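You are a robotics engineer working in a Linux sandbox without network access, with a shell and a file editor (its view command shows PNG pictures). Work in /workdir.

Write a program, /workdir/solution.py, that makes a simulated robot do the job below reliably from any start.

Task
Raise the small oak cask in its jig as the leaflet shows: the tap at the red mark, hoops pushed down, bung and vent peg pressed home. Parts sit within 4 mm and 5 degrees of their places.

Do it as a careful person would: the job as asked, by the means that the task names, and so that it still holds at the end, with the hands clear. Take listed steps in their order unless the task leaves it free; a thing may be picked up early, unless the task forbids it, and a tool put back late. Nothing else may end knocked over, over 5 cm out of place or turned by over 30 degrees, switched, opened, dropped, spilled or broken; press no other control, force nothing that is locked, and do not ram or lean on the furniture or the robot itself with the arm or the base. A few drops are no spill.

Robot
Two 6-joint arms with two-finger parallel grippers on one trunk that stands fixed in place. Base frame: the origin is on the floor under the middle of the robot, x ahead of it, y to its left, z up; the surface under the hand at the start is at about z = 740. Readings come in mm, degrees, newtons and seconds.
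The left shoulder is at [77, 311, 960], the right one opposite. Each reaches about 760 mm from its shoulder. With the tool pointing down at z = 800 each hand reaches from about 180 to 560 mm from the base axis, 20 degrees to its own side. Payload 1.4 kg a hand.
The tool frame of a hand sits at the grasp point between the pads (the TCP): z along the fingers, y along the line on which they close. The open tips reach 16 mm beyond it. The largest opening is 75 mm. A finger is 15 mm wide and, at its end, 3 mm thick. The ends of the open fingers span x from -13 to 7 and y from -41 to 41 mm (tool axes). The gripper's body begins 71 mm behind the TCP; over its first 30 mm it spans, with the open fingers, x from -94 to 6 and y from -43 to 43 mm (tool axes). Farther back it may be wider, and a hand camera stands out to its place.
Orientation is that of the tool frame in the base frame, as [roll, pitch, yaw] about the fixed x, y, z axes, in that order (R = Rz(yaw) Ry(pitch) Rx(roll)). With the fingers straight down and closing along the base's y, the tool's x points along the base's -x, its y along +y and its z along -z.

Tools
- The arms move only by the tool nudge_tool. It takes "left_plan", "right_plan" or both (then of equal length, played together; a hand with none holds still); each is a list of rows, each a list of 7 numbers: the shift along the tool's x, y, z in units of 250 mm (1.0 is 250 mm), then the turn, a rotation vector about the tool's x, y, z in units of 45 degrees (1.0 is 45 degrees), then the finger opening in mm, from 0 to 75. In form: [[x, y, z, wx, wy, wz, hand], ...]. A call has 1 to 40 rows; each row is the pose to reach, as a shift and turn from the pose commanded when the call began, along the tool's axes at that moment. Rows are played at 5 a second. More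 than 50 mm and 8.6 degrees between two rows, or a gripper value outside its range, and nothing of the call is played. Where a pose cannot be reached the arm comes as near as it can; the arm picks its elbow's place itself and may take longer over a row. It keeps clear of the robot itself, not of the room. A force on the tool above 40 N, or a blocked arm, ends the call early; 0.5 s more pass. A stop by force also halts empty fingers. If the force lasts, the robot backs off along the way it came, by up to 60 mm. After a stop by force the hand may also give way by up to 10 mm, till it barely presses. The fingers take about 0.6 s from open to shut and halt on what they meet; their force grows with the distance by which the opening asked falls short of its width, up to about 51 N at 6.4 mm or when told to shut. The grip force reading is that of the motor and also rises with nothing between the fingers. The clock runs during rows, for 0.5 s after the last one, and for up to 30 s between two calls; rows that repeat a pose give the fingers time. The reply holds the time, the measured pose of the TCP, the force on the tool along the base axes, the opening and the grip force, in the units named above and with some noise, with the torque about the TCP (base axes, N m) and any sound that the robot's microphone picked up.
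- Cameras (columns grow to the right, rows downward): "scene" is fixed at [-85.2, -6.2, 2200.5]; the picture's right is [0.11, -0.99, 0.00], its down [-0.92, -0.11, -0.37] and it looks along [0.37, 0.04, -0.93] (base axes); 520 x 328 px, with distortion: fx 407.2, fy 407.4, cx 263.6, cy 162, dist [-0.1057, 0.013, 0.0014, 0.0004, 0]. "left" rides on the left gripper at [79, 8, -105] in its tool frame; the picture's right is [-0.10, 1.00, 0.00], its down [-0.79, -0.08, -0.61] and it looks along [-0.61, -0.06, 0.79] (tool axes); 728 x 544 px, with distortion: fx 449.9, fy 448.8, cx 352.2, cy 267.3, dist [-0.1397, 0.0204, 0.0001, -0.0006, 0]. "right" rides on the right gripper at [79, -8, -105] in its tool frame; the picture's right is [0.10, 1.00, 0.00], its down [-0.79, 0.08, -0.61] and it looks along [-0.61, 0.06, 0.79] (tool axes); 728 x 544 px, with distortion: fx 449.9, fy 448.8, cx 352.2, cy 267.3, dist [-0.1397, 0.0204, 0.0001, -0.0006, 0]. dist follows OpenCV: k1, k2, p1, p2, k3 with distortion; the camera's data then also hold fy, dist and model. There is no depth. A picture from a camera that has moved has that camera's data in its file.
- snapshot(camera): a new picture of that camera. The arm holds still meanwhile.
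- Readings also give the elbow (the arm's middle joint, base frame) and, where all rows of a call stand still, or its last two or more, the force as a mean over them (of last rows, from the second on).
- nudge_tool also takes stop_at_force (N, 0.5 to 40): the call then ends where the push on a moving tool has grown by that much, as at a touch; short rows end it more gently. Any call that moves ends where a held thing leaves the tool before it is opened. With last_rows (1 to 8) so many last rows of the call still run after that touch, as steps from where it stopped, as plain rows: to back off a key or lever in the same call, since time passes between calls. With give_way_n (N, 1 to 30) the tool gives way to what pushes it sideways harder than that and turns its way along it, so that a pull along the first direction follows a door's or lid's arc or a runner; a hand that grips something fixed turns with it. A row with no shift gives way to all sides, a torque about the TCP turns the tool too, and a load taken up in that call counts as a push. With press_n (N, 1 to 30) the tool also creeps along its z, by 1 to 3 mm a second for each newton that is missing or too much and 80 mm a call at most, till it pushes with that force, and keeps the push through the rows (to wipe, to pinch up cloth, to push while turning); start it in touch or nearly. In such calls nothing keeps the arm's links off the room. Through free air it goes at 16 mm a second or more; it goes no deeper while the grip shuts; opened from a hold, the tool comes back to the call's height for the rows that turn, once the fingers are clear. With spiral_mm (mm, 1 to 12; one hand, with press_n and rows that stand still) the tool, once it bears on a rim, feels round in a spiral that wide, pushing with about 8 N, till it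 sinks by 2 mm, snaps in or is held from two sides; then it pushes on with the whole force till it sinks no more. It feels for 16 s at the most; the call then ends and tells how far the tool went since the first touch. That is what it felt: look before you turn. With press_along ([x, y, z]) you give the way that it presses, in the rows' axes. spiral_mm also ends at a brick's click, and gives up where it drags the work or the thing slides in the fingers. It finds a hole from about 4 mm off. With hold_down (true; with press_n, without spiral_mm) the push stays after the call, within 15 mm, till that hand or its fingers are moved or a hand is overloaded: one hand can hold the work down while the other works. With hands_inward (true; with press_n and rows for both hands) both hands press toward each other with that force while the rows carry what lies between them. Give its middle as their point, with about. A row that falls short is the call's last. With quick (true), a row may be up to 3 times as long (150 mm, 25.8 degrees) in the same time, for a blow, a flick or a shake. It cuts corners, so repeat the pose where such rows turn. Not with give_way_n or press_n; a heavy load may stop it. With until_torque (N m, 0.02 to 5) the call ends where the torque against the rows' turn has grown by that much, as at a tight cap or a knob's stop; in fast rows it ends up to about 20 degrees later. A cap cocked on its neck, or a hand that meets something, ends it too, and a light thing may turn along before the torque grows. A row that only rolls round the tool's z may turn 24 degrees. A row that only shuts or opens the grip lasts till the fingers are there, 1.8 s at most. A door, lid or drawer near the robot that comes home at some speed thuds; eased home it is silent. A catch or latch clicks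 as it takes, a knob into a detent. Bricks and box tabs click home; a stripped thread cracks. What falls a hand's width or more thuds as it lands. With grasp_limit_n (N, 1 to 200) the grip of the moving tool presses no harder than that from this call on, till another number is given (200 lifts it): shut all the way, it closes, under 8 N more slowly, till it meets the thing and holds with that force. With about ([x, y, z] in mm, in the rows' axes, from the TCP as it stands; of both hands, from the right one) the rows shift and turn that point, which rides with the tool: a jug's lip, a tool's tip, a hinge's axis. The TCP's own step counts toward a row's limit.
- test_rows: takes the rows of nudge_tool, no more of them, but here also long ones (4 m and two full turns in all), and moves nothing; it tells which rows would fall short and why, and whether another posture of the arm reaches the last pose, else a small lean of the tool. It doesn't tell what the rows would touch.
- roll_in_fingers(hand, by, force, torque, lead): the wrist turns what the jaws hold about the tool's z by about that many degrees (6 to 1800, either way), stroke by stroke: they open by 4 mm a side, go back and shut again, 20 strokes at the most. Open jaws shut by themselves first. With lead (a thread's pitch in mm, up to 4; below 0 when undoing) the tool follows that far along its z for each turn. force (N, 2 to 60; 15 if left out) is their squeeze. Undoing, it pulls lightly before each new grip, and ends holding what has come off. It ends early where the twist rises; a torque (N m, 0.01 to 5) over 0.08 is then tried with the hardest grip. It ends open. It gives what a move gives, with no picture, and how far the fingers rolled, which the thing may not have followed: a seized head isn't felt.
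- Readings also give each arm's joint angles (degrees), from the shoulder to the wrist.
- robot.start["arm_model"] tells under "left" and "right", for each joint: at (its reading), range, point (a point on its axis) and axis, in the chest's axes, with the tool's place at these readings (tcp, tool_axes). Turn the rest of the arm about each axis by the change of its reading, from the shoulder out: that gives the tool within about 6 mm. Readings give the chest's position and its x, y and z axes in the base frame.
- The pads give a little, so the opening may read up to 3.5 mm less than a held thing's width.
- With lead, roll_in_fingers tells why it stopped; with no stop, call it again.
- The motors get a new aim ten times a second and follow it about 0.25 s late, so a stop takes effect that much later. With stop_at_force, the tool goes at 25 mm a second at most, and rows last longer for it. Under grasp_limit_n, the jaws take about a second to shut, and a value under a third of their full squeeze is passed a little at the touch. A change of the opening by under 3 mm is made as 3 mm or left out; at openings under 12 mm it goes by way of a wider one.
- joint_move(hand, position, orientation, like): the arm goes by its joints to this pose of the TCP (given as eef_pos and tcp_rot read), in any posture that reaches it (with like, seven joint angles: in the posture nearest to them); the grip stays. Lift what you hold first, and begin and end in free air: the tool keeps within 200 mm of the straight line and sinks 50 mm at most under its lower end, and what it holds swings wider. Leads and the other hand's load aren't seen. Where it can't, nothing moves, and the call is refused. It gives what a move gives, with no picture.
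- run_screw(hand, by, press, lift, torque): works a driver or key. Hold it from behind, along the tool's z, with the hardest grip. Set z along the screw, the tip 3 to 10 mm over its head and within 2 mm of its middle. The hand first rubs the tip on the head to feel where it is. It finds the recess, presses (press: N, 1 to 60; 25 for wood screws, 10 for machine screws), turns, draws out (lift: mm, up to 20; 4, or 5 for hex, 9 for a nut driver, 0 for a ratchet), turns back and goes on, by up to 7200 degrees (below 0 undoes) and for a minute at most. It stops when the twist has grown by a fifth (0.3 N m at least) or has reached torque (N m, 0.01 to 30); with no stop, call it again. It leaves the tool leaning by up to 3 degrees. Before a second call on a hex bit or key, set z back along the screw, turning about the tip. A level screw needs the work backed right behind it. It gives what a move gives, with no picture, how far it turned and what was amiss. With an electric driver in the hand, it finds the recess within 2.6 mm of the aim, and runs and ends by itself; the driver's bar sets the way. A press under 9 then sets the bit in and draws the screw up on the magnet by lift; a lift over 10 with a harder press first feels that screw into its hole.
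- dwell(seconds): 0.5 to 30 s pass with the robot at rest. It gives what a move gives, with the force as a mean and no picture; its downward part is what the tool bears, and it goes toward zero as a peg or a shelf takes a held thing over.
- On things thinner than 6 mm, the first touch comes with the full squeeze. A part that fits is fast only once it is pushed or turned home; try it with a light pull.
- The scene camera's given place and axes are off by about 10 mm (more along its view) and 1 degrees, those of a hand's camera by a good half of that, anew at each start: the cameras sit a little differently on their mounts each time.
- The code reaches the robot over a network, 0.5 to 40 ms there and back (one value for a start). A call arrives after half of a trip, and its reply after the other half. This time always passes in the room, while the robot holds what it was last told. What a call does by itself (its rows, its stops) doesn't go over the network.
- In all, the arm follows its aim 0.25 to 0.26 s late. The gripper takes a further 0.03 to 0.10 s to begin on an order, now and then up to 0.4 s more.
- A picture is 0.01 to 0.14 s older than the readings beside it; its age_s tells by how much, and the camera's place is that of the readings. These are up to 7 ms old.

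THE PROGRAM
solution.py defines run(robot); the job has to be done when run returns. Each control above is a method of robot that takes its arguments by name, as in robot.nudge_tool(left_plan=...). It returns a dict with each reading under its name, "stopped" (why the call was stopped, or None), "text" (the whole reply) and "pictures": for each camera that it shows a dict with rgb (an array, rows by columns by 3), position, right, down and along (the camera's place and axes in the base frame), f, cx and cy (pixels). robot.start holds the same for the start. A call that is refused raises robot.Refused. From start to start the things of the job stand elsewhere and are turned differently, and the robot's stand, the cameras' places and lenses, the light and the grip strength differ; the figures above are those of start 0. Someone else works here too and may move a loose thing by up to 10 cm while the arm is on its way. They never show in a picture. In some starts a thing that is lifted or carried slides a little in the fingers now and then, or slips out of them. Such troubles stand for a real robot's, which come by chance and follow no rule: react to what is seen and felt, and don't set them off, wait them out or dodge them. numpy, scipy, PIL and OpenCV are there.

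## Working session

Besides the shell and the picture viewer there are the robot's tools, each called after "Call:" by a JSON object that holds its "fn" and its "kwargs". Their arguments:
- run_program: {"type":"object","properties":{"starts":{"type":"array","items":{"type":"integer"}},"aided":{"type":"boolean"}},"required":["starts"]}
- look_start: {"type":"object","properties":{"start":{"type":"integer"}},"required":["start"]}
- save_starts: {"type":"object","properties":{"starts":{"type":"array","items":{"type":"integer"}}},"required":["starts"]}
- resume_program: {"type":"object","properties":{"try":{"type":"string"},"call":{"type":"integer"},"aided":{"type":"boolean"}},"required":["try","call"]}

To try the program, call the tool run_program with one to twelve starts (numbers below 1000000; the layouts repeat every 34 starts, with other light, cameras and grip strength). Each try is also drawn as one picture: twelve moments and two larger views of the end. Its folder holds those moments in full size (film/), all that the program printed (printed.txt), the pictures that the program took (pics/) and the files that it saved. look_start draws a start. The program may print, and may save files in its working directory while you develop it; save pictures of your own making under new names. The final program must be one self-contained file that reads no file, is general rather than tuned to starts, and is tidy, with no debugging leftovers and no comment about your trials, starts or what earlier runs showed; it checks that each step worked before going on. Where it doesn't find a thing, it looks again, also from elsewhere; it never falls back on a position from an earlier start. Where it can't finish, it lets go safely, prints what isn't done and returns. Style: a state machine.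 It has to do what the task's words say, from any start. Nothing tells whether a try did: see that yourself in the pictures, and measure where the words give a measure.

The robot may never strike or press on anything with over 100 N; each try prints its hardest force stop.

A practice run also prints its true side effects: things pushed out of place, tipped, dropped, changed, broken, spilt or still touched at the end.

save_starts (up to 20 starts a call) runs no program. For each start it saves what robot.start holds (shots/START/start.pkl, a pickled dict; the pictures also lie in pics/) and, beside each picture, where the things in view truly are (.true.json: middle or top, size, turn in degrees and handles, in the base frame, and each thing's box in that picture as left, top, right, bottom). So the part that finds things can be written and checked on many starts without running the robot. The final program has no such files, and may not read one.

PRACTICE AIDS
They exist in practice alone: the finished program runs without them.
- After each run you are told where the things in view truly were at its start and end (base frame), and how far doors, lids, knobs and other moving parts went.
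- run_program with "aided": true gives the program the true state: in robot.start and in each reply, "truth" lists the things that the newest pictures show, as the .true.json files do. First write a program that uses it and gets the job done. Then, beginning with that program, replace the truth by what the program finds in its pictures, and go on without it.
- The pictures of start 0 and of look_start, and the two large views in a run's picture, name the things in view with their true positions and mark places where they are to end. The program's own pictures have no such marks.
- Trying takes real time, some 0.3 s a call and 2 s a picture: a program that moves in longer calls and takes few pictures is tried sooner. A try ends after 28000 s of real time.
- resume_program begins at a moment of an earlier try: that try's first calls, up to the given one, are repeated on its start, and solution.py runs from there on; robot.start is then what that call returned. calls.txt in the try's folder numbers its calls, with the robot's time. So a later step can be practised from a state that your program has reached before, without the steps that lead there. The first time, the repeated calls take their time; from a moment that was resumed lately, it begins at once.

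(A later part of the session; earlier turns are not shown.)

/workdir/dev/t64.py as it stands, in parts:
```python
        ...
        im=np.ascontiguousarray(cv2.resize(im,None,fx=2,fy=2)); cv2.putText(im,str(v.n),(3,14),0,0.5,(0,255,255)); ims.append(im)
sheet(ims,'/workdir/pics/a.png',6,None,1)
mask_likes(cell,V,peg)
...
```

Call:
{"fn": "run_program", "kwargs": {"starts": [107,125,126,127,128,130,131,133,134,135], "aided": false}}

```text
start 107: the program ran to its end; ended at 1583 s after 720 calls; force stops 0; side effects: none; picture: runs/056_start107/film.png
truly, at the start (base frame, mm): tap stave middle [394.0, -88.0, 821.0], turned -104.0 degrees; oak stave middle [395.0, -142.0, 821.0], turned -104.0 degrees; oak stave middle [382.0, -192.0, 821.0], turned -104.0 degrees; oak stave middle [369.0, -243.0, 821.0], turned -104.0 degrees; oak stave middle [356.0, -293.0, 821.0], turned -104.0 degrees; oak stave middle [461.0, 501.0, 821.0], turned -115.0 degrees; oak stave middle [439.0, 453.0, 821.0], turned -115.0 degrees; oak stave middle [418.0, 406.0, 821.0], turned -115.0 degrees; oak stave middle [395.0, 359.0, 821.0], turned -115.0 degrees; oak stave middle [372.0, 312.0, 821.0], turned -115.0 degrees; iron hoop middle [634.0, 276.0, 750.0], turned -106.0 degrees; iron hoop middle [646.0, 491.0, 750.0], turned -82.0 degrees; copper hoop middle [649.0, -265.0, 748.0], turned -98.0 degrees; cask bottom middle [655.0, 110.0, 751.0], turned -91.0 degrees; cask head middle [567.0, -63.0, 750.0], turned -120.0 degrees; rubber bung middle [383.0, -389.0, 761.0], turned -125.0 degrees
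truly, at the end (base frame, mm): tap stave middle [414.0, 90.0, 830.0], turned -90.0 degrees; oak stave middle [509.0, 32.0, 830.0], turned 20.0 degrees; oak stave middle [440.0, 54.0, 830.0], turned -53.0 degrees; oak stave middle [471.0, 31.0, 830.0], turned -17.0 degrees; oak stave middle [539.0, 54.0, 830.0], turned 55.0 degrees; oak stave middle [508.0, 149.0, 830.0], turned 161.0 degrees; oak stave middle [539.0, 126.0, 830.0], turned 126.0 degrees; oak stave middle [439.0, 126.0, 830.0], turned -126.0 degrees; oak stave middle [551.0, 90.0, 830.0], turned 90.0 degrees; oak stave middle [470.0, 149.0, 830.0], turned -163.0 degrees; iron hoop middle [489.0, 90.0, 765.0], turned -131.0 degrees; iron hoop middle [489.0, 90.0, 895.0], turned -131.0 degrees; copper hoop middle [489.0, 90.0, 855.0], turned -47.0 degrees; cask bottom middle [490.0, 90.0, 780.0], turned -90.0 degrees; cask head middle [488.0, 91.0, 903.0], turned -132.0 degrees; rubber bung middle [488.0, 91.0, 914.0], turned -22.0 degrees

start 125: the program ran to its end; ended at 1609 s after 775 calls; force stops 0; side effects: none; picture: runs/056_start125/film.png
truly, at the start (base frame, mm): tap stave middle [410.0, -46.0, 821.0], turned -63.0 degrees; oak stave middle [446.0, -86.0, 821.0], turned -63.0 degrees; oak stave middle [470.0, -132.0, 821.0], turned -63.0 degrees; oak stave middle [493.0, -178.0, 821.0], turned -63.0 degrees; oak stave middle [517.0, -224.0, 821.0], turned -63.0 degrees; oak stave middle [447.0, 445.0, 821.0], turned -93.0 degrees; oak stave middle [445.0, 393.0, 821.0], turned -93.0 degrees; oak stave middle [443.0, 341.0, 821.0], turned -93.0 degrees; oak stave middle [439.0, 289.0, 821.0], turned -93.0 degrees; oak stave middle [436.0, 237.0, 821.0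], turned -93.0 degrees; iron hoop middle [612.0, 267.0, 750.0], turned -102.0 degrees; iron hoop middle [681.0, 509.0, 750.0], turned -91.0 degrees; copper hoop middle [744.0, -287.0, 748.0], turned -101.0 degrees; cask bottom middle [686.0, 88.0, 751.0], turned -76.0 degrees; cask head middle [693.0, -83.0, 750.0], turned -88.0 degrees; rubber bung middle [462.0, -374.0, 761.0], turned -101.0 degrees
truly, at the end (base frame, mm): tap stave middle [465.0, 88.0, 830.0], turned -89.0 degrees; oak stave middle [601.0, 90.0, 830.0], turned 91.0 degrees; oak stave middle [521.0, 31.0, 830.0], turned -17.0 degrees; oak stave middle [589.0, 54.0, 830.0], turned 54.0 degrees; oak stave middle [559.0, 31.0, 830.0], turned 18.0 degrees; oak stave middle [559.0, 149.0, 830.0], turned 162.0 degrees; oak stave middle [590.0, 126.0, 830.0], turned 126.0 degrees; oak stave middle [489.0, 125.0, 830.0], turned -126.0 degrees; oak stave middle [519.0, 148.0, 830.0], turned -162.0 degrees; oak stave middle [491.0, 53.0, 830.0], turned -53.0 degrees; iron hoop middle [540.0, 90.0, 765.0], turned -128.0 degrees; iron hoop middle [540.0, 90.0, 895.0], turned -140.0 degrees; copper hoop middle [540.0, 90.0, 855.0], turned -60.0 degrees; cask head middle [539.0, 90.0, 903.0], turned -69.0 degrees; rubber bung middle [539.0, 90.0, 915.0], turned -50.0 degrees; vent peg middle [539.0, 90.0, 935.0], turned -49.0 degrees

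start 126: the program ran to its end; ended at 1780 s after 799 calls; force stops 0; side effects: none; picture: runs/056_start126/film.png
truly, at the start (base frame, mm): tap stave middle [346.0, -48.0, 821.0], turned -78.0 degrees; oak stave middle [370.0, -96.0, 821.0], turned -78.0 degrees; oak stave middle [381.0, -146.0, 821.0], turned -78.0 degrees; oak stave middle [393.0, -197.0, 821.0], turned -78.0 degrees; oak stave middle [404.0, -248.0, 821.0], turned -78.0 degrees; oak stave middle [467.0, 478.0, 821.0], turned -82.0 degrees; oak stave middle [475.0, 427.0, 821.0], turned -82.0 degrees; oak stave middle [483.0, 376.0, 821.0], turned -82.0 degrees; oak stave middle [489.0, 324.0, 821.0], turned -82.0 degrees; oak stave middle [496.0, 273.0, 821.0], turned -82.0 degrees; iron hoop middle [640.0, 295.0, 750.0], turned -79.0 degrees; iron hoop middle [684.0, 487.0, 750.0], turned -80.0 degrees; copper hoop middle [666.0, -290.0, 748.0], turned -64.0 degrees; cask bottom middle [655.0, 82.0, 751.0], turned -95.0 degrees; cask head middle [595.0, -72.0, 750.0], turned -119.0 degrees; rubber bung middle [472.0, -380.0, 761.0], turned -126.0 degrees
truly, at the end (base frame, mm): tap stave middle [415.0, 87.0, 830.0], turned -88.0 degrees; oak stave middle [473.0, 30.0, 830.0], turned -15.0 degrees; oak stave middle [511.0, 32.0, 830.0], turned 20.0 degrees; oak stave middle [440.0, 125.0, 830.0], turned -126.0 degrees; oak stave middle [541.0, 56.0, 830.0], turned 57.0 degrees; oak stave middle [552.0, 92.0, 830.0], turned 92.0 degrees; oak stave middle [539.0, 127.0, 830.0], turned 128.0 degrees; oak stave middle [508.0, 149.0, 830.0], turned 163.0 degrees; oak stave middle [470.0, 148.0, 830.0], turned -162.0 degrees; oak stave middle [441.0, 52.0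, 830.0], turned -52.0 degrees; iron hoop middle [490.0, 90.0, 765.0], turned -123.0 degrees; iron hoop middle [490.0, 89.0, 895.0], turned -126.0 degrees; copper hoop middle [490.0, 89.0, 855.0], turned -14.0 degrees; cask head middle [490.0, 88.0, 903.0], turned -103.0 degrees; rubber bung middle [490.0, 89.0, 915.0], turned -50.0 degrees; vent peg middle [490.0, 90.0, 935.0], turned -70.0 degrees
fetch: the second rack stave 0 is not where it was

start 127: the program ran to its end; ended at 1814 s after 820 calls; force stops 0; side effects: none; picture: runs/056_start127/film.png
truly, at the start (base frame, mm): tap stave middle [395.0, -52.0, 821.0], turned -70.0 degrees; oak stave middle [426.0, -96.0, 821.0], turned -70.0 degrees; oak stave middle [443.0, -145.0, 821.0], turned -70.0 degrees; oak stave middle [461.0, -193.0, 821.0], turned -70.0 degrees; oak stave middle [479.0, -242.0, 821.0], turned -70.0 degrees; oak stave middle [380.0, 446.0, 821.0], turned -86.0 degrees; oak stave middle [384.0, 395.0, 821.0], turned -86.0 degrees; oak stave middle [389.0, 343.0, 821.0], turned -86.0 degrees; oak stave middle [391.0, 291.0, 821.0], turned -86.0 degrees; oak stave middle [394.0, 239.0, 821.0], turned -86.0 degrees; iron hoop middle [625.0, 264.0, 750.0], turned -94.0 degrees; iron hoop middle [552.0, 462.0, 750.0], turned -107.0 degrees; copper hoop middle [637.0, -271.0, 748.0], turned -91.0 degrees; cask bottom middle [657.0, 30.0, 751.0], turned -93.0 degrees; cask head middle [620.0, -108.0, 750.0], turned -86.0 degrees; rubber bung middle [477.0, -459.0, 761.0], turned -60.0 degrees
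truly, at the end (base frame, mm): tap stave middle [415.0, 90.0, 830.0], turned -91.0 degrees; oak stave middle [440.0, 54.0, 830.0], turned -55.0 degrees; oak stave middle [470.0, 32.0, 830.0], turned -19.0 degrees; oak stave middle [508.0, 31.0, 830.0], turned 17.0 degrees; oak stave middle [540.0, 53.0, 830.0], turned 54.0 degrees; oak stave middle [509.0, 148.0, 830.0], turned 161.0 degrees; oak stave middle [540.0, 126.0, 830.0], turned 125.0 degrees; oak stave middle [552.0, 90.0, 830.0], turned 91.0 degrees; oak stave middle [441.0, 126.0, 830.0], turned -127.0 degrees; oak stave middle [472.0, 148.0, 830.0], turned -163.0 degrees; iron hoop middle [490.0, 90.0, 765.0], turned -117.0 degrees; iron hoop middle [490.0, 89.0, 895.0], turned -155.0 degrees; copper hoop middle [490.0, 90.0, 855.0], turned -39.0 degrees; cask bottom middle [490.0, 90.0, 780.0], turned -90.0 degrees; cask head middle [490.0, 89.0, 903.0], turned -28.0 degrees; rubber bung middle [490.0, 89.0, 914.0], turned 2.0 degrees
arrange: the bottom is not where it was
fetch: the first rack stave 1 is not where it was
fetch: the first rack stave 3 is not where it was
place: the head is not seen on its seat

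start 128: the program ran to its end; ended at 1920 s after 834 calls; force stops 0; side effects: none; picture: runs/056_start128/film.png
truly, at the start (base frame, mm): tap stave middle [328.0, -103.0, 821.0], turned -72.0 degrees; oak stave middle [357.0, -148.0, 821.0], turned -72.0 degrees; oak stave middle [373.0, -198.0, 821.0], turned -72.0 degrees; oak stave middle [390.0, -247.0, 821.0], turned -72.0 degrees; oak stave middle [406.0, -297.0, 821.0], turned -72.0 degrees; oak stave middle [461.0, 464.0, 821.0], turned -105.0 degrees; oak stave middle [448.0, 414.0, 821.0], turned -105.0 degrees; oak stave middle [436.0, 363.0, 821.0], turned -105.0 degrees; oak stave middle [422.0, 313.0, 821.0], turned -105.0 degrees; oak stave middle [409.0, 263.0, 821.0], turned -105.0 degrees; iron hoop middle [642.0, 281.0, 750.0], turned -82.0 degrees; iron hoop middle [656.0, 471.0, 750.0], turned -108.0 degrees; copper hoop middle [577.0, -268.0, 748.0], turned -93.0 degrees; cask bottom middle [635.0, 125.0, 751.0], turned -95.0 degrees; cask head middle [554.0, -75.0, 750.0], turned -85.0 degrees; rubber bung middle [366.0, -401.0, 761.0], turned -111.0 degrees
truly, at the end (base frame, mm): tap stave middle [414.0, 91.0, 830.0], turned -90.0 degrees; oak stave middle [471.0, 149.0, 830.0], turned -163.0 degrees; oak stave middle [470.0, 32.0, 830.0], turned -18.0 degrees; oak stave middle [508.0, 32.0, 830.0], turned 18.0 degrees; oak stave middle [539.0, 54.0, 830.0], turned 54.0 degrees; oak stave middle [509.0, 149.0, 830.0], turned 161.0 degrees; oak stave middle [539.0, 126.0, 830.0], turned 125.0 degrees; oak stave middle [551.0, 91.0, 830.0], turned 90.0 degrees; oak stave middle [440.0, 54.0, 830.0], turned -53.0 degrees; oak stave middle [440.0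, 127.0, 830.0], turned -127.0 degrees; iron hoop middle [490.0, 90.0, 765.0], turned -128.0 degrees; iron hoop middle [489.0, 90.0, 895.0], turned -147.0 degrees; copper hoop middle [489.0, 90.0, 855.0], turned -58.0 degrees; cask head middle [489.0, 91.0, 903.0], turned -84.0 degrees; rubber bung middle [489.0, 91.0, 915.0], turned -106.0 degrees; vent peg middle [489.0, 90.0, 935.0], turned -91.0 degrees
fetch: the second iron hoop is not where it was

start 130: the program ran to its end; ended at 1775 s after 835 calls; force stops 0; side effects: none; picture: runs/056_start130/film.png
truly, at the start (base frame, mm): tap stave middle [393.0, -71.0, 821.0], turned -116.0 degrees; oak stave middle [383.0, -124.0, 821.0], turned -116.0 degrees; oak stave middle [360.0, -171.0, 821.0], turned -116.0 degrees; oak stave middle [338.0, -218.0, 821.0], turned -116.0 degrees; oak stave middle [315.0, -265.0, 821.0], turned -116.0 degrees; oak stave middle [441.0, 473.0, 821.0], turned -99.0 degrees; oak stave middle [433.0, 422.0, 821.0], turned -99.0 degrees; oak stave middle [426.0, 371.0, 821.0], turned -99.0 degrees; oak stave middle [416.0, 319.0, 821.0], turned -99.0 degrees; oak stave middle [408.0, 268.0, 821.0], turned -99.0 degrees; iron hoop middle [601.0, 322.0, 750.0], turned -68.0 degrees; iron hoop middle [667.0, 520.0, 750.0], turned -106.0 degrees; copper hoop middle [667.0, -261.0, 748.0], turned -90.0 degrees; cask bottom middle [644.0, 140.0, 751.0], turned -88.0 degrees; cask head middle [627.0, -71.0, 750.0], turned -95.0 degrees; rubber bung middle [364.0, -373.0, 761.0], turned -83.0 degrees
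truly, at the end (base frame, mm): tap stave middle [415.0, 140.0, 830.0], turned -89.0 degrees; oak stave middle [508.0, 82.0, 830.0], turned 18.0 degrees; oak stave middle [539.0, 104.0, 830.0], turned 54.0 degrees; oak stave middle [471.0, 82.0, 830.0], turned -18.0 degrees; oak stave middle [440.0, 176.0, 830.0], turned -125.0 degrees; oak stave middle [508.0, 199.0, 830.0], turned 162.0 degrees; oak stave middle [539.0, 177.0, 830.0], turned 126.0 degrees; oak stave middle [470.0, 198.0, 830.0], turned -162.0 degrees; oak stave middle [551.0, 141.0, 830.0], turned 90.0 degrees; oak stave middle [440.0, 104.0, 830.0], turned -53.0 degrees; iron hoop middle [490.0, 140.0, 765.0], turned -114.0 degrees; iron hoop middle [490.0, 140.0, 895.0], turned -145.0 degrees; copper hoop middle [490.0, 140.0, 855.0], turned -48.0 degrees; cask head middle [489.0, 141.0, 903.0], turned -84.0 degrees; rubber bung middle [489.0, 141.0, 915.0], turned -80.0 degrees; vent peg middle [489.0, 140.0, 935.0], turned -70.0 degrees
place: the second rack stave 2 has not gone into the groove
fetch: the second rack stave 4 is not where it was

start 131: the program ran to its end; ended at 1595 s after 736 calls; force stops 0; side effects: none; picture: runs/056_start131/film.png
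truly, at the start (base frame, mm): tap stave middle [305.0, -101.0, 821.0], turned -77.0 degrees; oak stave middle [330.0, -149.0, 821.0], turned -77.0 degrees; oak stave middle [342.0, -199.0, 821.0], turned -77.0 degrees; oak stave middle [354.0, -250.0, 821.0], turned -77.0 degrees; oak stave middle [366.0, -301.0, 821.0], turned -77.0 degrees; oak stave middle [493.0, 450.0, 821.0], turned -101.0 degrees; oak stave middle [483.0, 399.0, 821.0], turned -101.0 degrees; oak stave middle [474.0, 348.0, 821.0], turned -101.0 degrees; oak stave middle [463.0, 297.0, 821.0], turned -101.0 degrees; oak stave middle [453.0, 246.0, 821.0], turned -101.0 degrees; iron hoop middle [630.0, 305.0, 750.0], turned -98.0 degrees; iron hoop middle [680.0, 467.0, 750.0], turned -87.0 degrees; copper hoop middle [654.0, -304.0, 748.0], turned -92.0 degrees; cask bottom middle [635.0, 77.0, 751.0], turned -84.0 degrees; cask head middle [613.0, -107.0, 750.0], turned -109.0 degrees; rubber bung middle [469.0, -425.0, 761.0], turned -52.0 degrees
truly, at the end (base frame, mm): tap stave middle [415.0, 90.0, 830.0], turned -89.0 degrees; oak stave middle [470.0, 32.0, 830.0], turned -18.0 degrees; oak stave middle [440.0, 127.0, 830.0], turned -127.0 degrees; oak stave middle [539.0, 54.0, 830.0], turned 53.0 degrees; oak stave middle [508.0, 32.0, 830.0], turned 18.0 degrees; oak stave middle [472.0, 149.0, 830.0], turned -162.0 degrees; oak stave middle [540.0, 126.0, 830.0], turned 125.0 degrees; oak stave middle [510.0, 149.0, 830.0], turned 161.0 degrees; oak stave middle [551.0, 90.0, 830.0], turned 90.0 degrees; oak stave middle [440.0, 54.0, 830.0], turned -54.0 degrees; iron hoop middle [489.0, 90.0, 765.0], turned -124.0 degrees; iron hoop middle [489.0, 91.0, 895.0], turned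 -138.0 degrees; copper hoop middle [490.0, 90.0, 855.0], turned -105.0 degrees; cask head middle [490.0, 91.0, 903.0], turned -88.0 degrees; rubber bung middle [489.0, 91.0, 916.0], turned 7.0 degrees; vent peg middle [487.0, 89.0, 936.0], turned -1.0 degrees
place: the copper hoop has not gone over the staves

start 133: the program ran to its end; ended at 1714 s after 804 calls; force stops 0; side effects: none; picture: runs/056_start133/film.png
truly, at the start (base frame, mm): tap stave middle [438.0, -56.0, 821.0], turned -89.0 degrees; oak stave middle [453.0, -107.0, 821.0], turned -89.0 degrees; oak stave middle [454.0, -159.0, 821.0], turned -89.0 degrees; oak stave middle [455.0, -211.0, 821.0], turned -89.0 degrees; oak stave middle [456.0, -263.0, 821.0], turned -89.0 degrees; oak stave middle [346.0, 418.0, 821.0], turned -63.0 degrees; oak stave middle [369.0, 372.0, 821.0], turned -63.0 degrees; oak stave middle [393.0, 326.0, 821.0], turned -63.0 degrees; oak stave middle [415.0, 279.0, 821.0], turned -63.0 degrees; oak stave middle [439.0, 232.0, 821.0], turned -63.0 degrees; iron hoop middle [635.0, 288.0, 750.0], turned -95.0 degrees; iron hoop middle [649.0, 465.0, 750.0], turned -90.0 degrees; copper hoop middle [694.0, -296.0, 748.0], turned -87.0 degrees; cask bottom middle [636.0, 59.0, 751.0], turned -82.0 degrees; cask head middle [574.0, -117.0, 750.0], turned -97.0 degrees; rubber bung middle [498.0, -338.0, 761.0], turned -99.0 degrees
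truly, at the end (base frame, mm): tap stave middle [415.0, 89.0, 830.0], turned -90.0 degrees; oak stave middle [509.0, 31.0, 830.0], turned 17.0 degrees; oak stave middle [470.0, 148.0, 830.0], turned -160.0 degrees; oak stave middle [551.0, 90.0, 830.0], turned 89.0 degrees; oak stave middle [439.0, 125.0, 830.0], turned -125.0 degrees; oak stave middle [540.0, 126.0, 830.0], turned 126.0 degrees; oak stave middle [509.0, 148.0, 830.0], turned 162.0 degrees; oak stave middle [471.0, 31.0, 830.0], turned -18.0 degrees; oak stave middle [540.0, 53.0, 830.0], turned 55.0 degrees; oak stave middle [440.0, 53.0, 830.0], turned -54.0 degrees; iron hoop middle [490.0, 90.0, 765.0], turned -120.0 degrees; iron hoop middle [490.0, 89.0, 895.0], turned -129.0 degrees; copper hoop middle [490.0, 89.0, 855.0], turned -88.0 degrees; cask bottom middle [490.0, 90.0, 780.0], turned -90.0 degrees; cask head middle [490.0, 90.0, 903.0], turned -135.0 degrees; rubber bung middle [490.0, 89.0, 915.0], turned -50.0 degrees
place: the head is not seen on its seat

start 134: the program ran to its end; ended at 1902 s after 879 calls; force stops 1, the hardest at 40 N; side effects: none; picture: runs/056_start134/film.png
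truly, at the start (base frame, mm): tap stave middle [347.0, -50.0, 821.0], turned -92.0 degrees; oak stave middle [360.0, -102.0, 821.0], turned -92.0 degrees; oak stave middle [358.0, -154.0, 821.0], turned -92.0 degrees; oak stave middle [357.0, -206.0, 821.0], turned -92.0 degrees; oak stave middle [355.0, -258.0, 821.0], turned -92.0 degrees; oak stave middle [423.0, 505.0, 821.0], turned -80.0 degrees; oak stave middle [432.0, 453.0, 821.0], turned -80.0 degrees; oak stave middle [442.0, 402.0, 821.0], turned -80.0 degrees; oak stave middle [450.0, 351.0, 821.0], turned -80.0 degrees; oak stave middle [458.0, 300.0, 821.0], turned -80.0 degrees; iron hoop middle [636.0, 242.0, 750.0], turned -83.0 degrees; iron hoop middle [677.0, 435.0, 750.0], turned -98.0 degrees; copper hoop middle [693.0, -272.0, 748.0], turned -109.0 degrees; cask bottom middle [649.0, 46.0, 751.0], turned -104.0 degrees; cask head middle [622.0, -98.0, 750.0], turned -97.0 degrees; rubber bung middle [413.0, -357.0, 761.0], turned -122.0 degrees
truly, at the end (base frame, mm): tap stave middle [415.0, 89.0, 830.0], turned -90.0 degrees; oak stave middle [540.0, 55.0, 830.0], turned 55.0 degrees; oak stave middle [471.0, 31.0, 830.0], turned -16.0 degrees; oak stave middle [509.0, 31.0, 830.0], turned 18.0 degrees; oak stave middle [439.0, 125.0, 830.0], turned -126.0 degrees; oak stave middle [508.0, 149.0, 830.0], turned 163.0 degrees; oak stave middle [539.0, 126.0, 830.0], turned 126.0 degrees; oak stave middle [470.0, 148.0, 830.0], turned -162.0 degrees; oak stave middle [551.0, 91.0, 830.0], turned 91.0 degrees; oak stave middle [440.0, 53.0, 830.0], turned -54.0 degrees; iron hoop middle [490.0, 90.0, 765.0], turned -107.0 degrees; iron hoop middle [490.0, 90.0, 895.0], turned -139.0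 degrees; copper hoop middle [490.0, 90.0, 855.0], turned -90.0 degrees; cask head middle [491.0, 90.0, 903.0], turned -78.0 degrees; rubber bung middle [490.0, 90.0, 915.0], turned -40.0 degrees; vent peg middle [489.0, 89.0, 935.0], turned -80.0 degrees
fetch: the left arm was stopped in row 6 (left hand): the force on the tool passed its limit at 40 N (the readings are from after the stop); the commanded pose is now the measured one
fetch: the second rack stave 4 is not where it was
fetch: the second rack stave 4 has slipped out of the fingers

start 135: the program ran to its end; ended at 2435 s after 1063 calls; force stops 0; side effects: none; picture: runs/056_start135/film.png
truly, at the start (base frame, mm): tap stave middle [372.0, -48.0, 821.0], turned -99.0 degrees; oak stave middle [377.0, -102.0, 821.0], turned -99.0 degrees; oak stave middle [369.0, -153.0, 821.0], turned -99.0 degrees; oak stave middle [361.0, -205.0, 821.0], turned -99.0 degrees; oak stave middle [352.0, -256.0, 821.0], turned -99.0 degrees; oak stave middle [361.0, 489.0, 821.0], turned -58.0 degrees; oak stave middle [388.0, 445.0, 821.0], turned -58.0 degrees; oak stave middle [417.0, 401.0, 821.0], turned -58.0 degrees; oak stave middle [443.0, 356.0, 821.0], turned -58.0 degrees; oak stave middle [470.0, 312.0, 821.0], turned -58.0 degrees; iron hoop middle [627.0, 263.0, 750.0], turned -79.0 degrees; iron hoop middle [687.0, 437.0, 750.0], turned -94.0 degrees; copper hoop middle [613.0, -275.0, 748.0], turned -94.0 degrees; cask bottom middle [638.0, 59.0, 751.0], turned -74.0 degrees; cask head middle [633.0, -120.0, 750.0], turned -90.0 degrees; rubber bung middle [404.0, -377.0, 761.0], turned -105.0 degrees
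truly, at the end (base frame, mm): tap stave middle [415.0, 90.0, 830.0], turned -90.0 degrees; oak stave middle [509.0, 31.0, 830.0], turned 18.0 degrees; oak stave middle [440.0, 126.0, 830.0], turned -126.0 degrees; oak stave middle [551.0, 92.0, 830.0], turned 91.0 degrees; oak stave middle [540.0, 55.0, 830.0], turned 55.0 degrees; oak stave middle [539.0, 127.0, 830.0], turned 126.0 degrees; oak stave middle [508.0, 149.0, 830.0], turned 163.0 degrees; oak stave middle [470.0, 148.0, 830.0], turned -162.0 degrees; oak stave middle [470.0, 32.0, 830.0], turned -17.0 degrees; oak stave middle [440.0, 54.0, 830.0], turned -53.0 degrees; iron hoop middle [490.0, 90.0, 765.0], turned -104.0 degrees; iron hoop middle [687.0, 437.0, 750.0], turned -94.0 degrees; copper hoop middle [490.0, 90.0, 855.0], turned -52.0 degrees; cask bottom middle [490.0, 90.0, 780.0], turned -90.0 degrees; cask head middle [633.0, -120.0, 750.0], turned -90.0 degrees; rubber bung middle [404.0, -377.0, 761.0], turned -105.0 degrees
fetch: the first rack stave 0 is not where it was
place: the copper hoop is not seen on its seat
search: the copper hoop cannot be found
search: the copper hoop cannot be found
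fetch: the right fingers do not come free
arrange: the copper hoop cannot be brought within reach
arrange: the copper hoop cannot be brought within reach
arrange: the copper hoop cannot be brought within reach
Giving up: the copper hoop cannot be brought within reach. Not in place: copper hoop, second iron hoop, head, bung, peg.
```

```bash
cd /workdir/runs; for n in 107 125 126 127 128 130 131 133 134 135; do echo == $n; cat 056_start$n/printed.txt | cut -c1-150; done; ls 056_start135 056_start135/film; python - <<'E'
import cv2,numpy as np
ims=[]
for n in (107,125,126,127,128,130,131,133,134,135):
    im=cv2.imread(f'/workdir/runs/056_start{n}/film.png'); print(n,im.shape)
E
```

```text
== 107
== 125
== 126
fetch: the second rack stave 0 is not where it was
== 127
arrange: the bottom is not where it was
fetch: the first rack stave 1 is not where it was
fetch: the first rack stave 3 is not where it was
place: the head is not seen on its seat
== 128
fetch: the second iron hoop is not where it was
== 130
place: the second rack stave 2 has not gone into the groove
fetch: the second rack stave 4 is not where it was
== 131
place: the copper hoop has not gone over the staves
== 133
place: the head is not seen on its seat
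== 134
fetch: the left arm was stopped in row 6 (left hand): the force on the tool passed its limit at 40 N (the readings are from after the stop); the comma
fetch: the second rack stave 4 is not where it was
fetch: the second rack stave 4 has slipped out of the fingers
== 135
fetch: the first rack stave 0 is not where it was
place: the copper hoop is not seen on its seat
search: the copper hoop cannot be found
search: the copper hoop cannot be found
fetch: the right fingers do not come free
arrange: the copper hoop cannot be brought within reach
arrange: the copper hoop cannot be brought within reach
arrange: the copper hoop cannot be brought within reach
Giving up: the copper hoop cannot be brought within reach. Not in place: copper hoop, second iron hoop, head, bung, peg.
056_start135:
calls.txt
film
film.png
pics
printed.txt
solution.py

056_start135/film:
00_0s.png
01_64s.png
02_134s.png
03_202s.png
04_315s.png
05_541s.png
06_844s.png
07_1111s.png
08_1375s.png
09_1616s.png
10_1998s.png
11_2435s.png
107 (1000, 1280, 3)
125 (1000, 1280, 3)
126 (1000, 1280, 3)
127 (1000, 1280, 3)
128 (1000, 1280, 3)
130 (1000, 1280, 3)
131 (1000, 1280, 3)
133 (1000, 1280, 3)
134 (1000, 1280, 3)
135 (1000, 1280, 3)
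```

View /workdir/runs/056_start135/film.png

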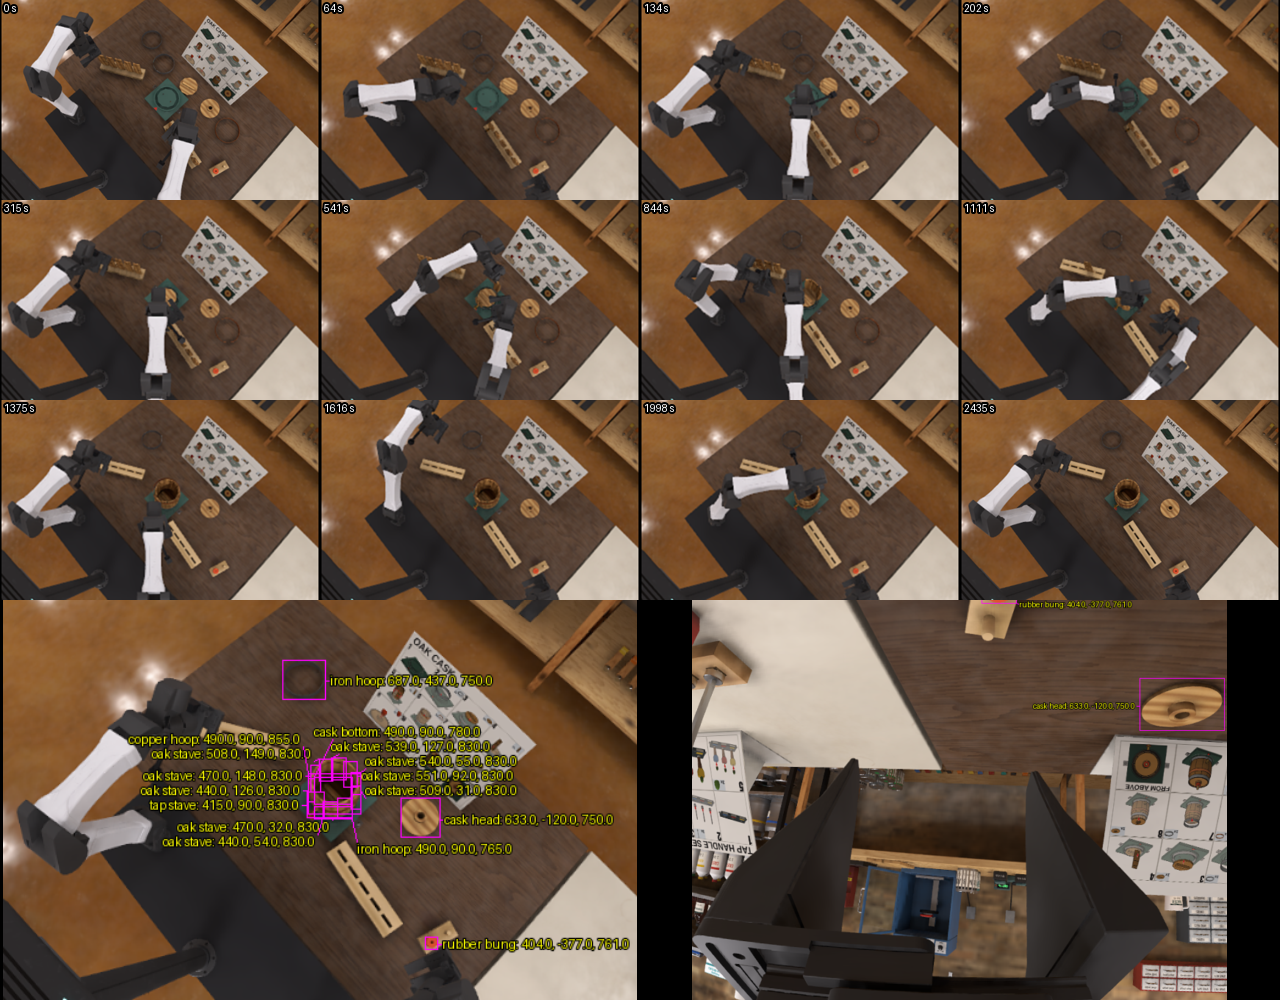

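```bash
cd /workdir/runs; python - <<'E'
import cv2,numpy as np,glob,os,json
ims=[]
for n in (107,125,126,127,128,130,131,133,134):
    fs=sorted(glob.glob(f'056_start{n}/film/*.png')); im=cv2.imread(fs[-1])
    hsv=cv2.cvtColor(im,cv2.COLOR_BGR2HSV); g=(hsv[...,0]>65)&(hsv[...,0]<95)&(hsv[...,1]>70)&(hsv[...,2]>40)
    k,lab,st,c=cv2.connectedComponentsWithStats(cv2.dilate(g.astype(np.uint8),np.ones((9,9),np.uint8))); j=1+st[1:,4].argmax(); x,y=c[j].astype(int)
    r=im.shape[1]//13; crop=im[max(y-r-r//3,0):y+r-r//3,max(x-r,0):x+r]; crop=cv2.resize(crop,(400,400),interpolation=cv2.INTER_CUBIC)
    cv2.putText(crop,str(n),(5,22),0,0.8,(0,255,255),2); ims.append(crop); print(n,im.shape,fs[-1])
cv2.imwrite('/workdir/pics/a.png',np.vstack([np.hstack(ims[i:i+3]) for i in (0,3,6)]))
E
```

```text
107 (400, 640, 3) 056_start107/film/11_1583s.png
125 (400, 640, 3) 056_start125/film/11_1609s.png
126 (400, 640, 3) 056_start126/film/11_1780s.png
127 (400, 640, 3) 056_start127/film/11_1814s.png
128 (400, 640, 3) 056_start128/film/11_1920s.png
130 (400, 640, 3) 056_start130/film/11_1775s.png
131 (400, 640, 3) 056_start131/film/11_1595s.png
133 (400, 640, 3) 056_start133/film/11_1714s.png
134 (400, 640, 3) 056_start134/film/11_1902s.png
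```

View /workdir/pics/a.png

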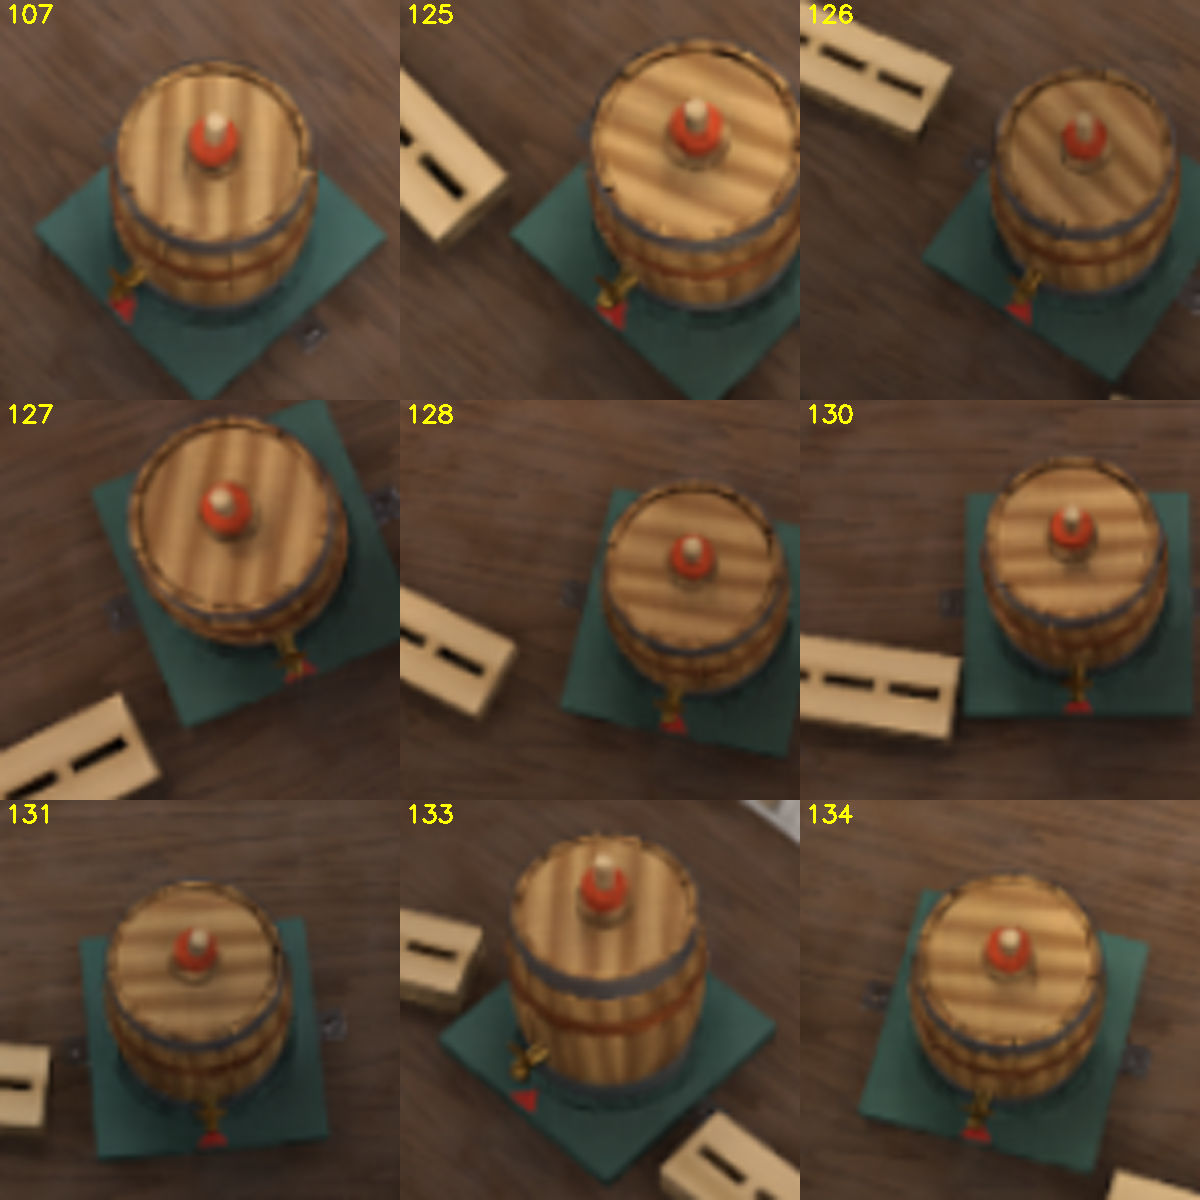

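```bash
cd /workdir; cmp solution.py dev/final_v12.py && echo same; wc -l solution.py; ls runs | tail -15; ls runs/056_start135 runs/056_start135/pics | head -120; cat runs/056_start135/printed.txt
```

```text
same
2851 solution.py
054_start49
054_start50
054_start53
054_start56
055_start76
056_start107
056_start125
056_start126
056_start127
056_start128
056_start130
056_start131
056_start133
056_start134
056_start135
runs/056_start135:
calls.txt
film
film.png
pics
printed.txt
solution.py

runs/056_start135/pics:
000_left.json
000_left.png
000_right.json
000_right.png
000_scene.json
000_scene.png
006_left.json
006_left.png
010_left.json
010_left.png
013_left.json
013_left.png
017_left.json
017_left.png
021_left.json
021_left.png
025_left.json
025_left.png
029_left.json
029_left.png
033_left.json
033_left.png
038_left.json
038_left.png
042_left.json
042_left.png
047_right.json
047_right.png
051_right.json
051_right.png
055_right.json
055_right.png
059_right.json
059_right.png
062_right.json
062_right.png
066_right.json
066_right.png
071_right.json
071_right.png
075_right.json
075_right.png
081_left.json
081_left.png
084_left.json
084_left.png
093_left.json
093_left.png
099_left.json
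099_left.png
1002_left.json
1002_left.png
1005_left.json
1005_left.png
1012_left.json
1012_left.png
1015_left.json
1015_left.png
1018_left.json
1018_left.png
1025_left.json
1025_left.png
1028_left.json
1028_left.png
1031_left.json
1031_left.png
1038_left.json
1038_left.png
1042_left.json
1042_left.png
1045_left.json
1045_left.png
1052_left.json
1052_left.png
1055_left.json
1055_left.png
1058_left.json
1058_left.png
1065_left.json
1065_left.png
1068_left.json
1068_left.png
1071_left.json
1071_left.png
1078_left.json
1078_left.png
1081_left.json
1081_left.png
1084_left.json
1084_left.png
1092_left.json
1092_left.png
1095_left.json
1095_left.png
1098_left.json
1098_left.png
1105_left.json
1105_left.png
1108_left.json
1108_left.png
1111_left.json
1111_left.png
1118_left.json
1118_left.png
111_left.json
111_left.png
1121_left.json
1121_left.png
1124_left.json
1124_left.png
114_left.json
fetch: the first rack stave 0 is not where it was
place: the copper hoop is not seen on its seat
search: the copper hoop cannot be found
search: the copper hoop cannot be found
fetch: the right fingers do not come free
arrange: the copper hoop cannot be brought within reach
arrange: the copper hoop cannot be brought within reach
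arrange: the copper hoop cannot be brought within reach
Giving up: the copper hoop cannot be brought within reach. Not in place: copper hoop, second iron hoop, head, bung, peg.
```

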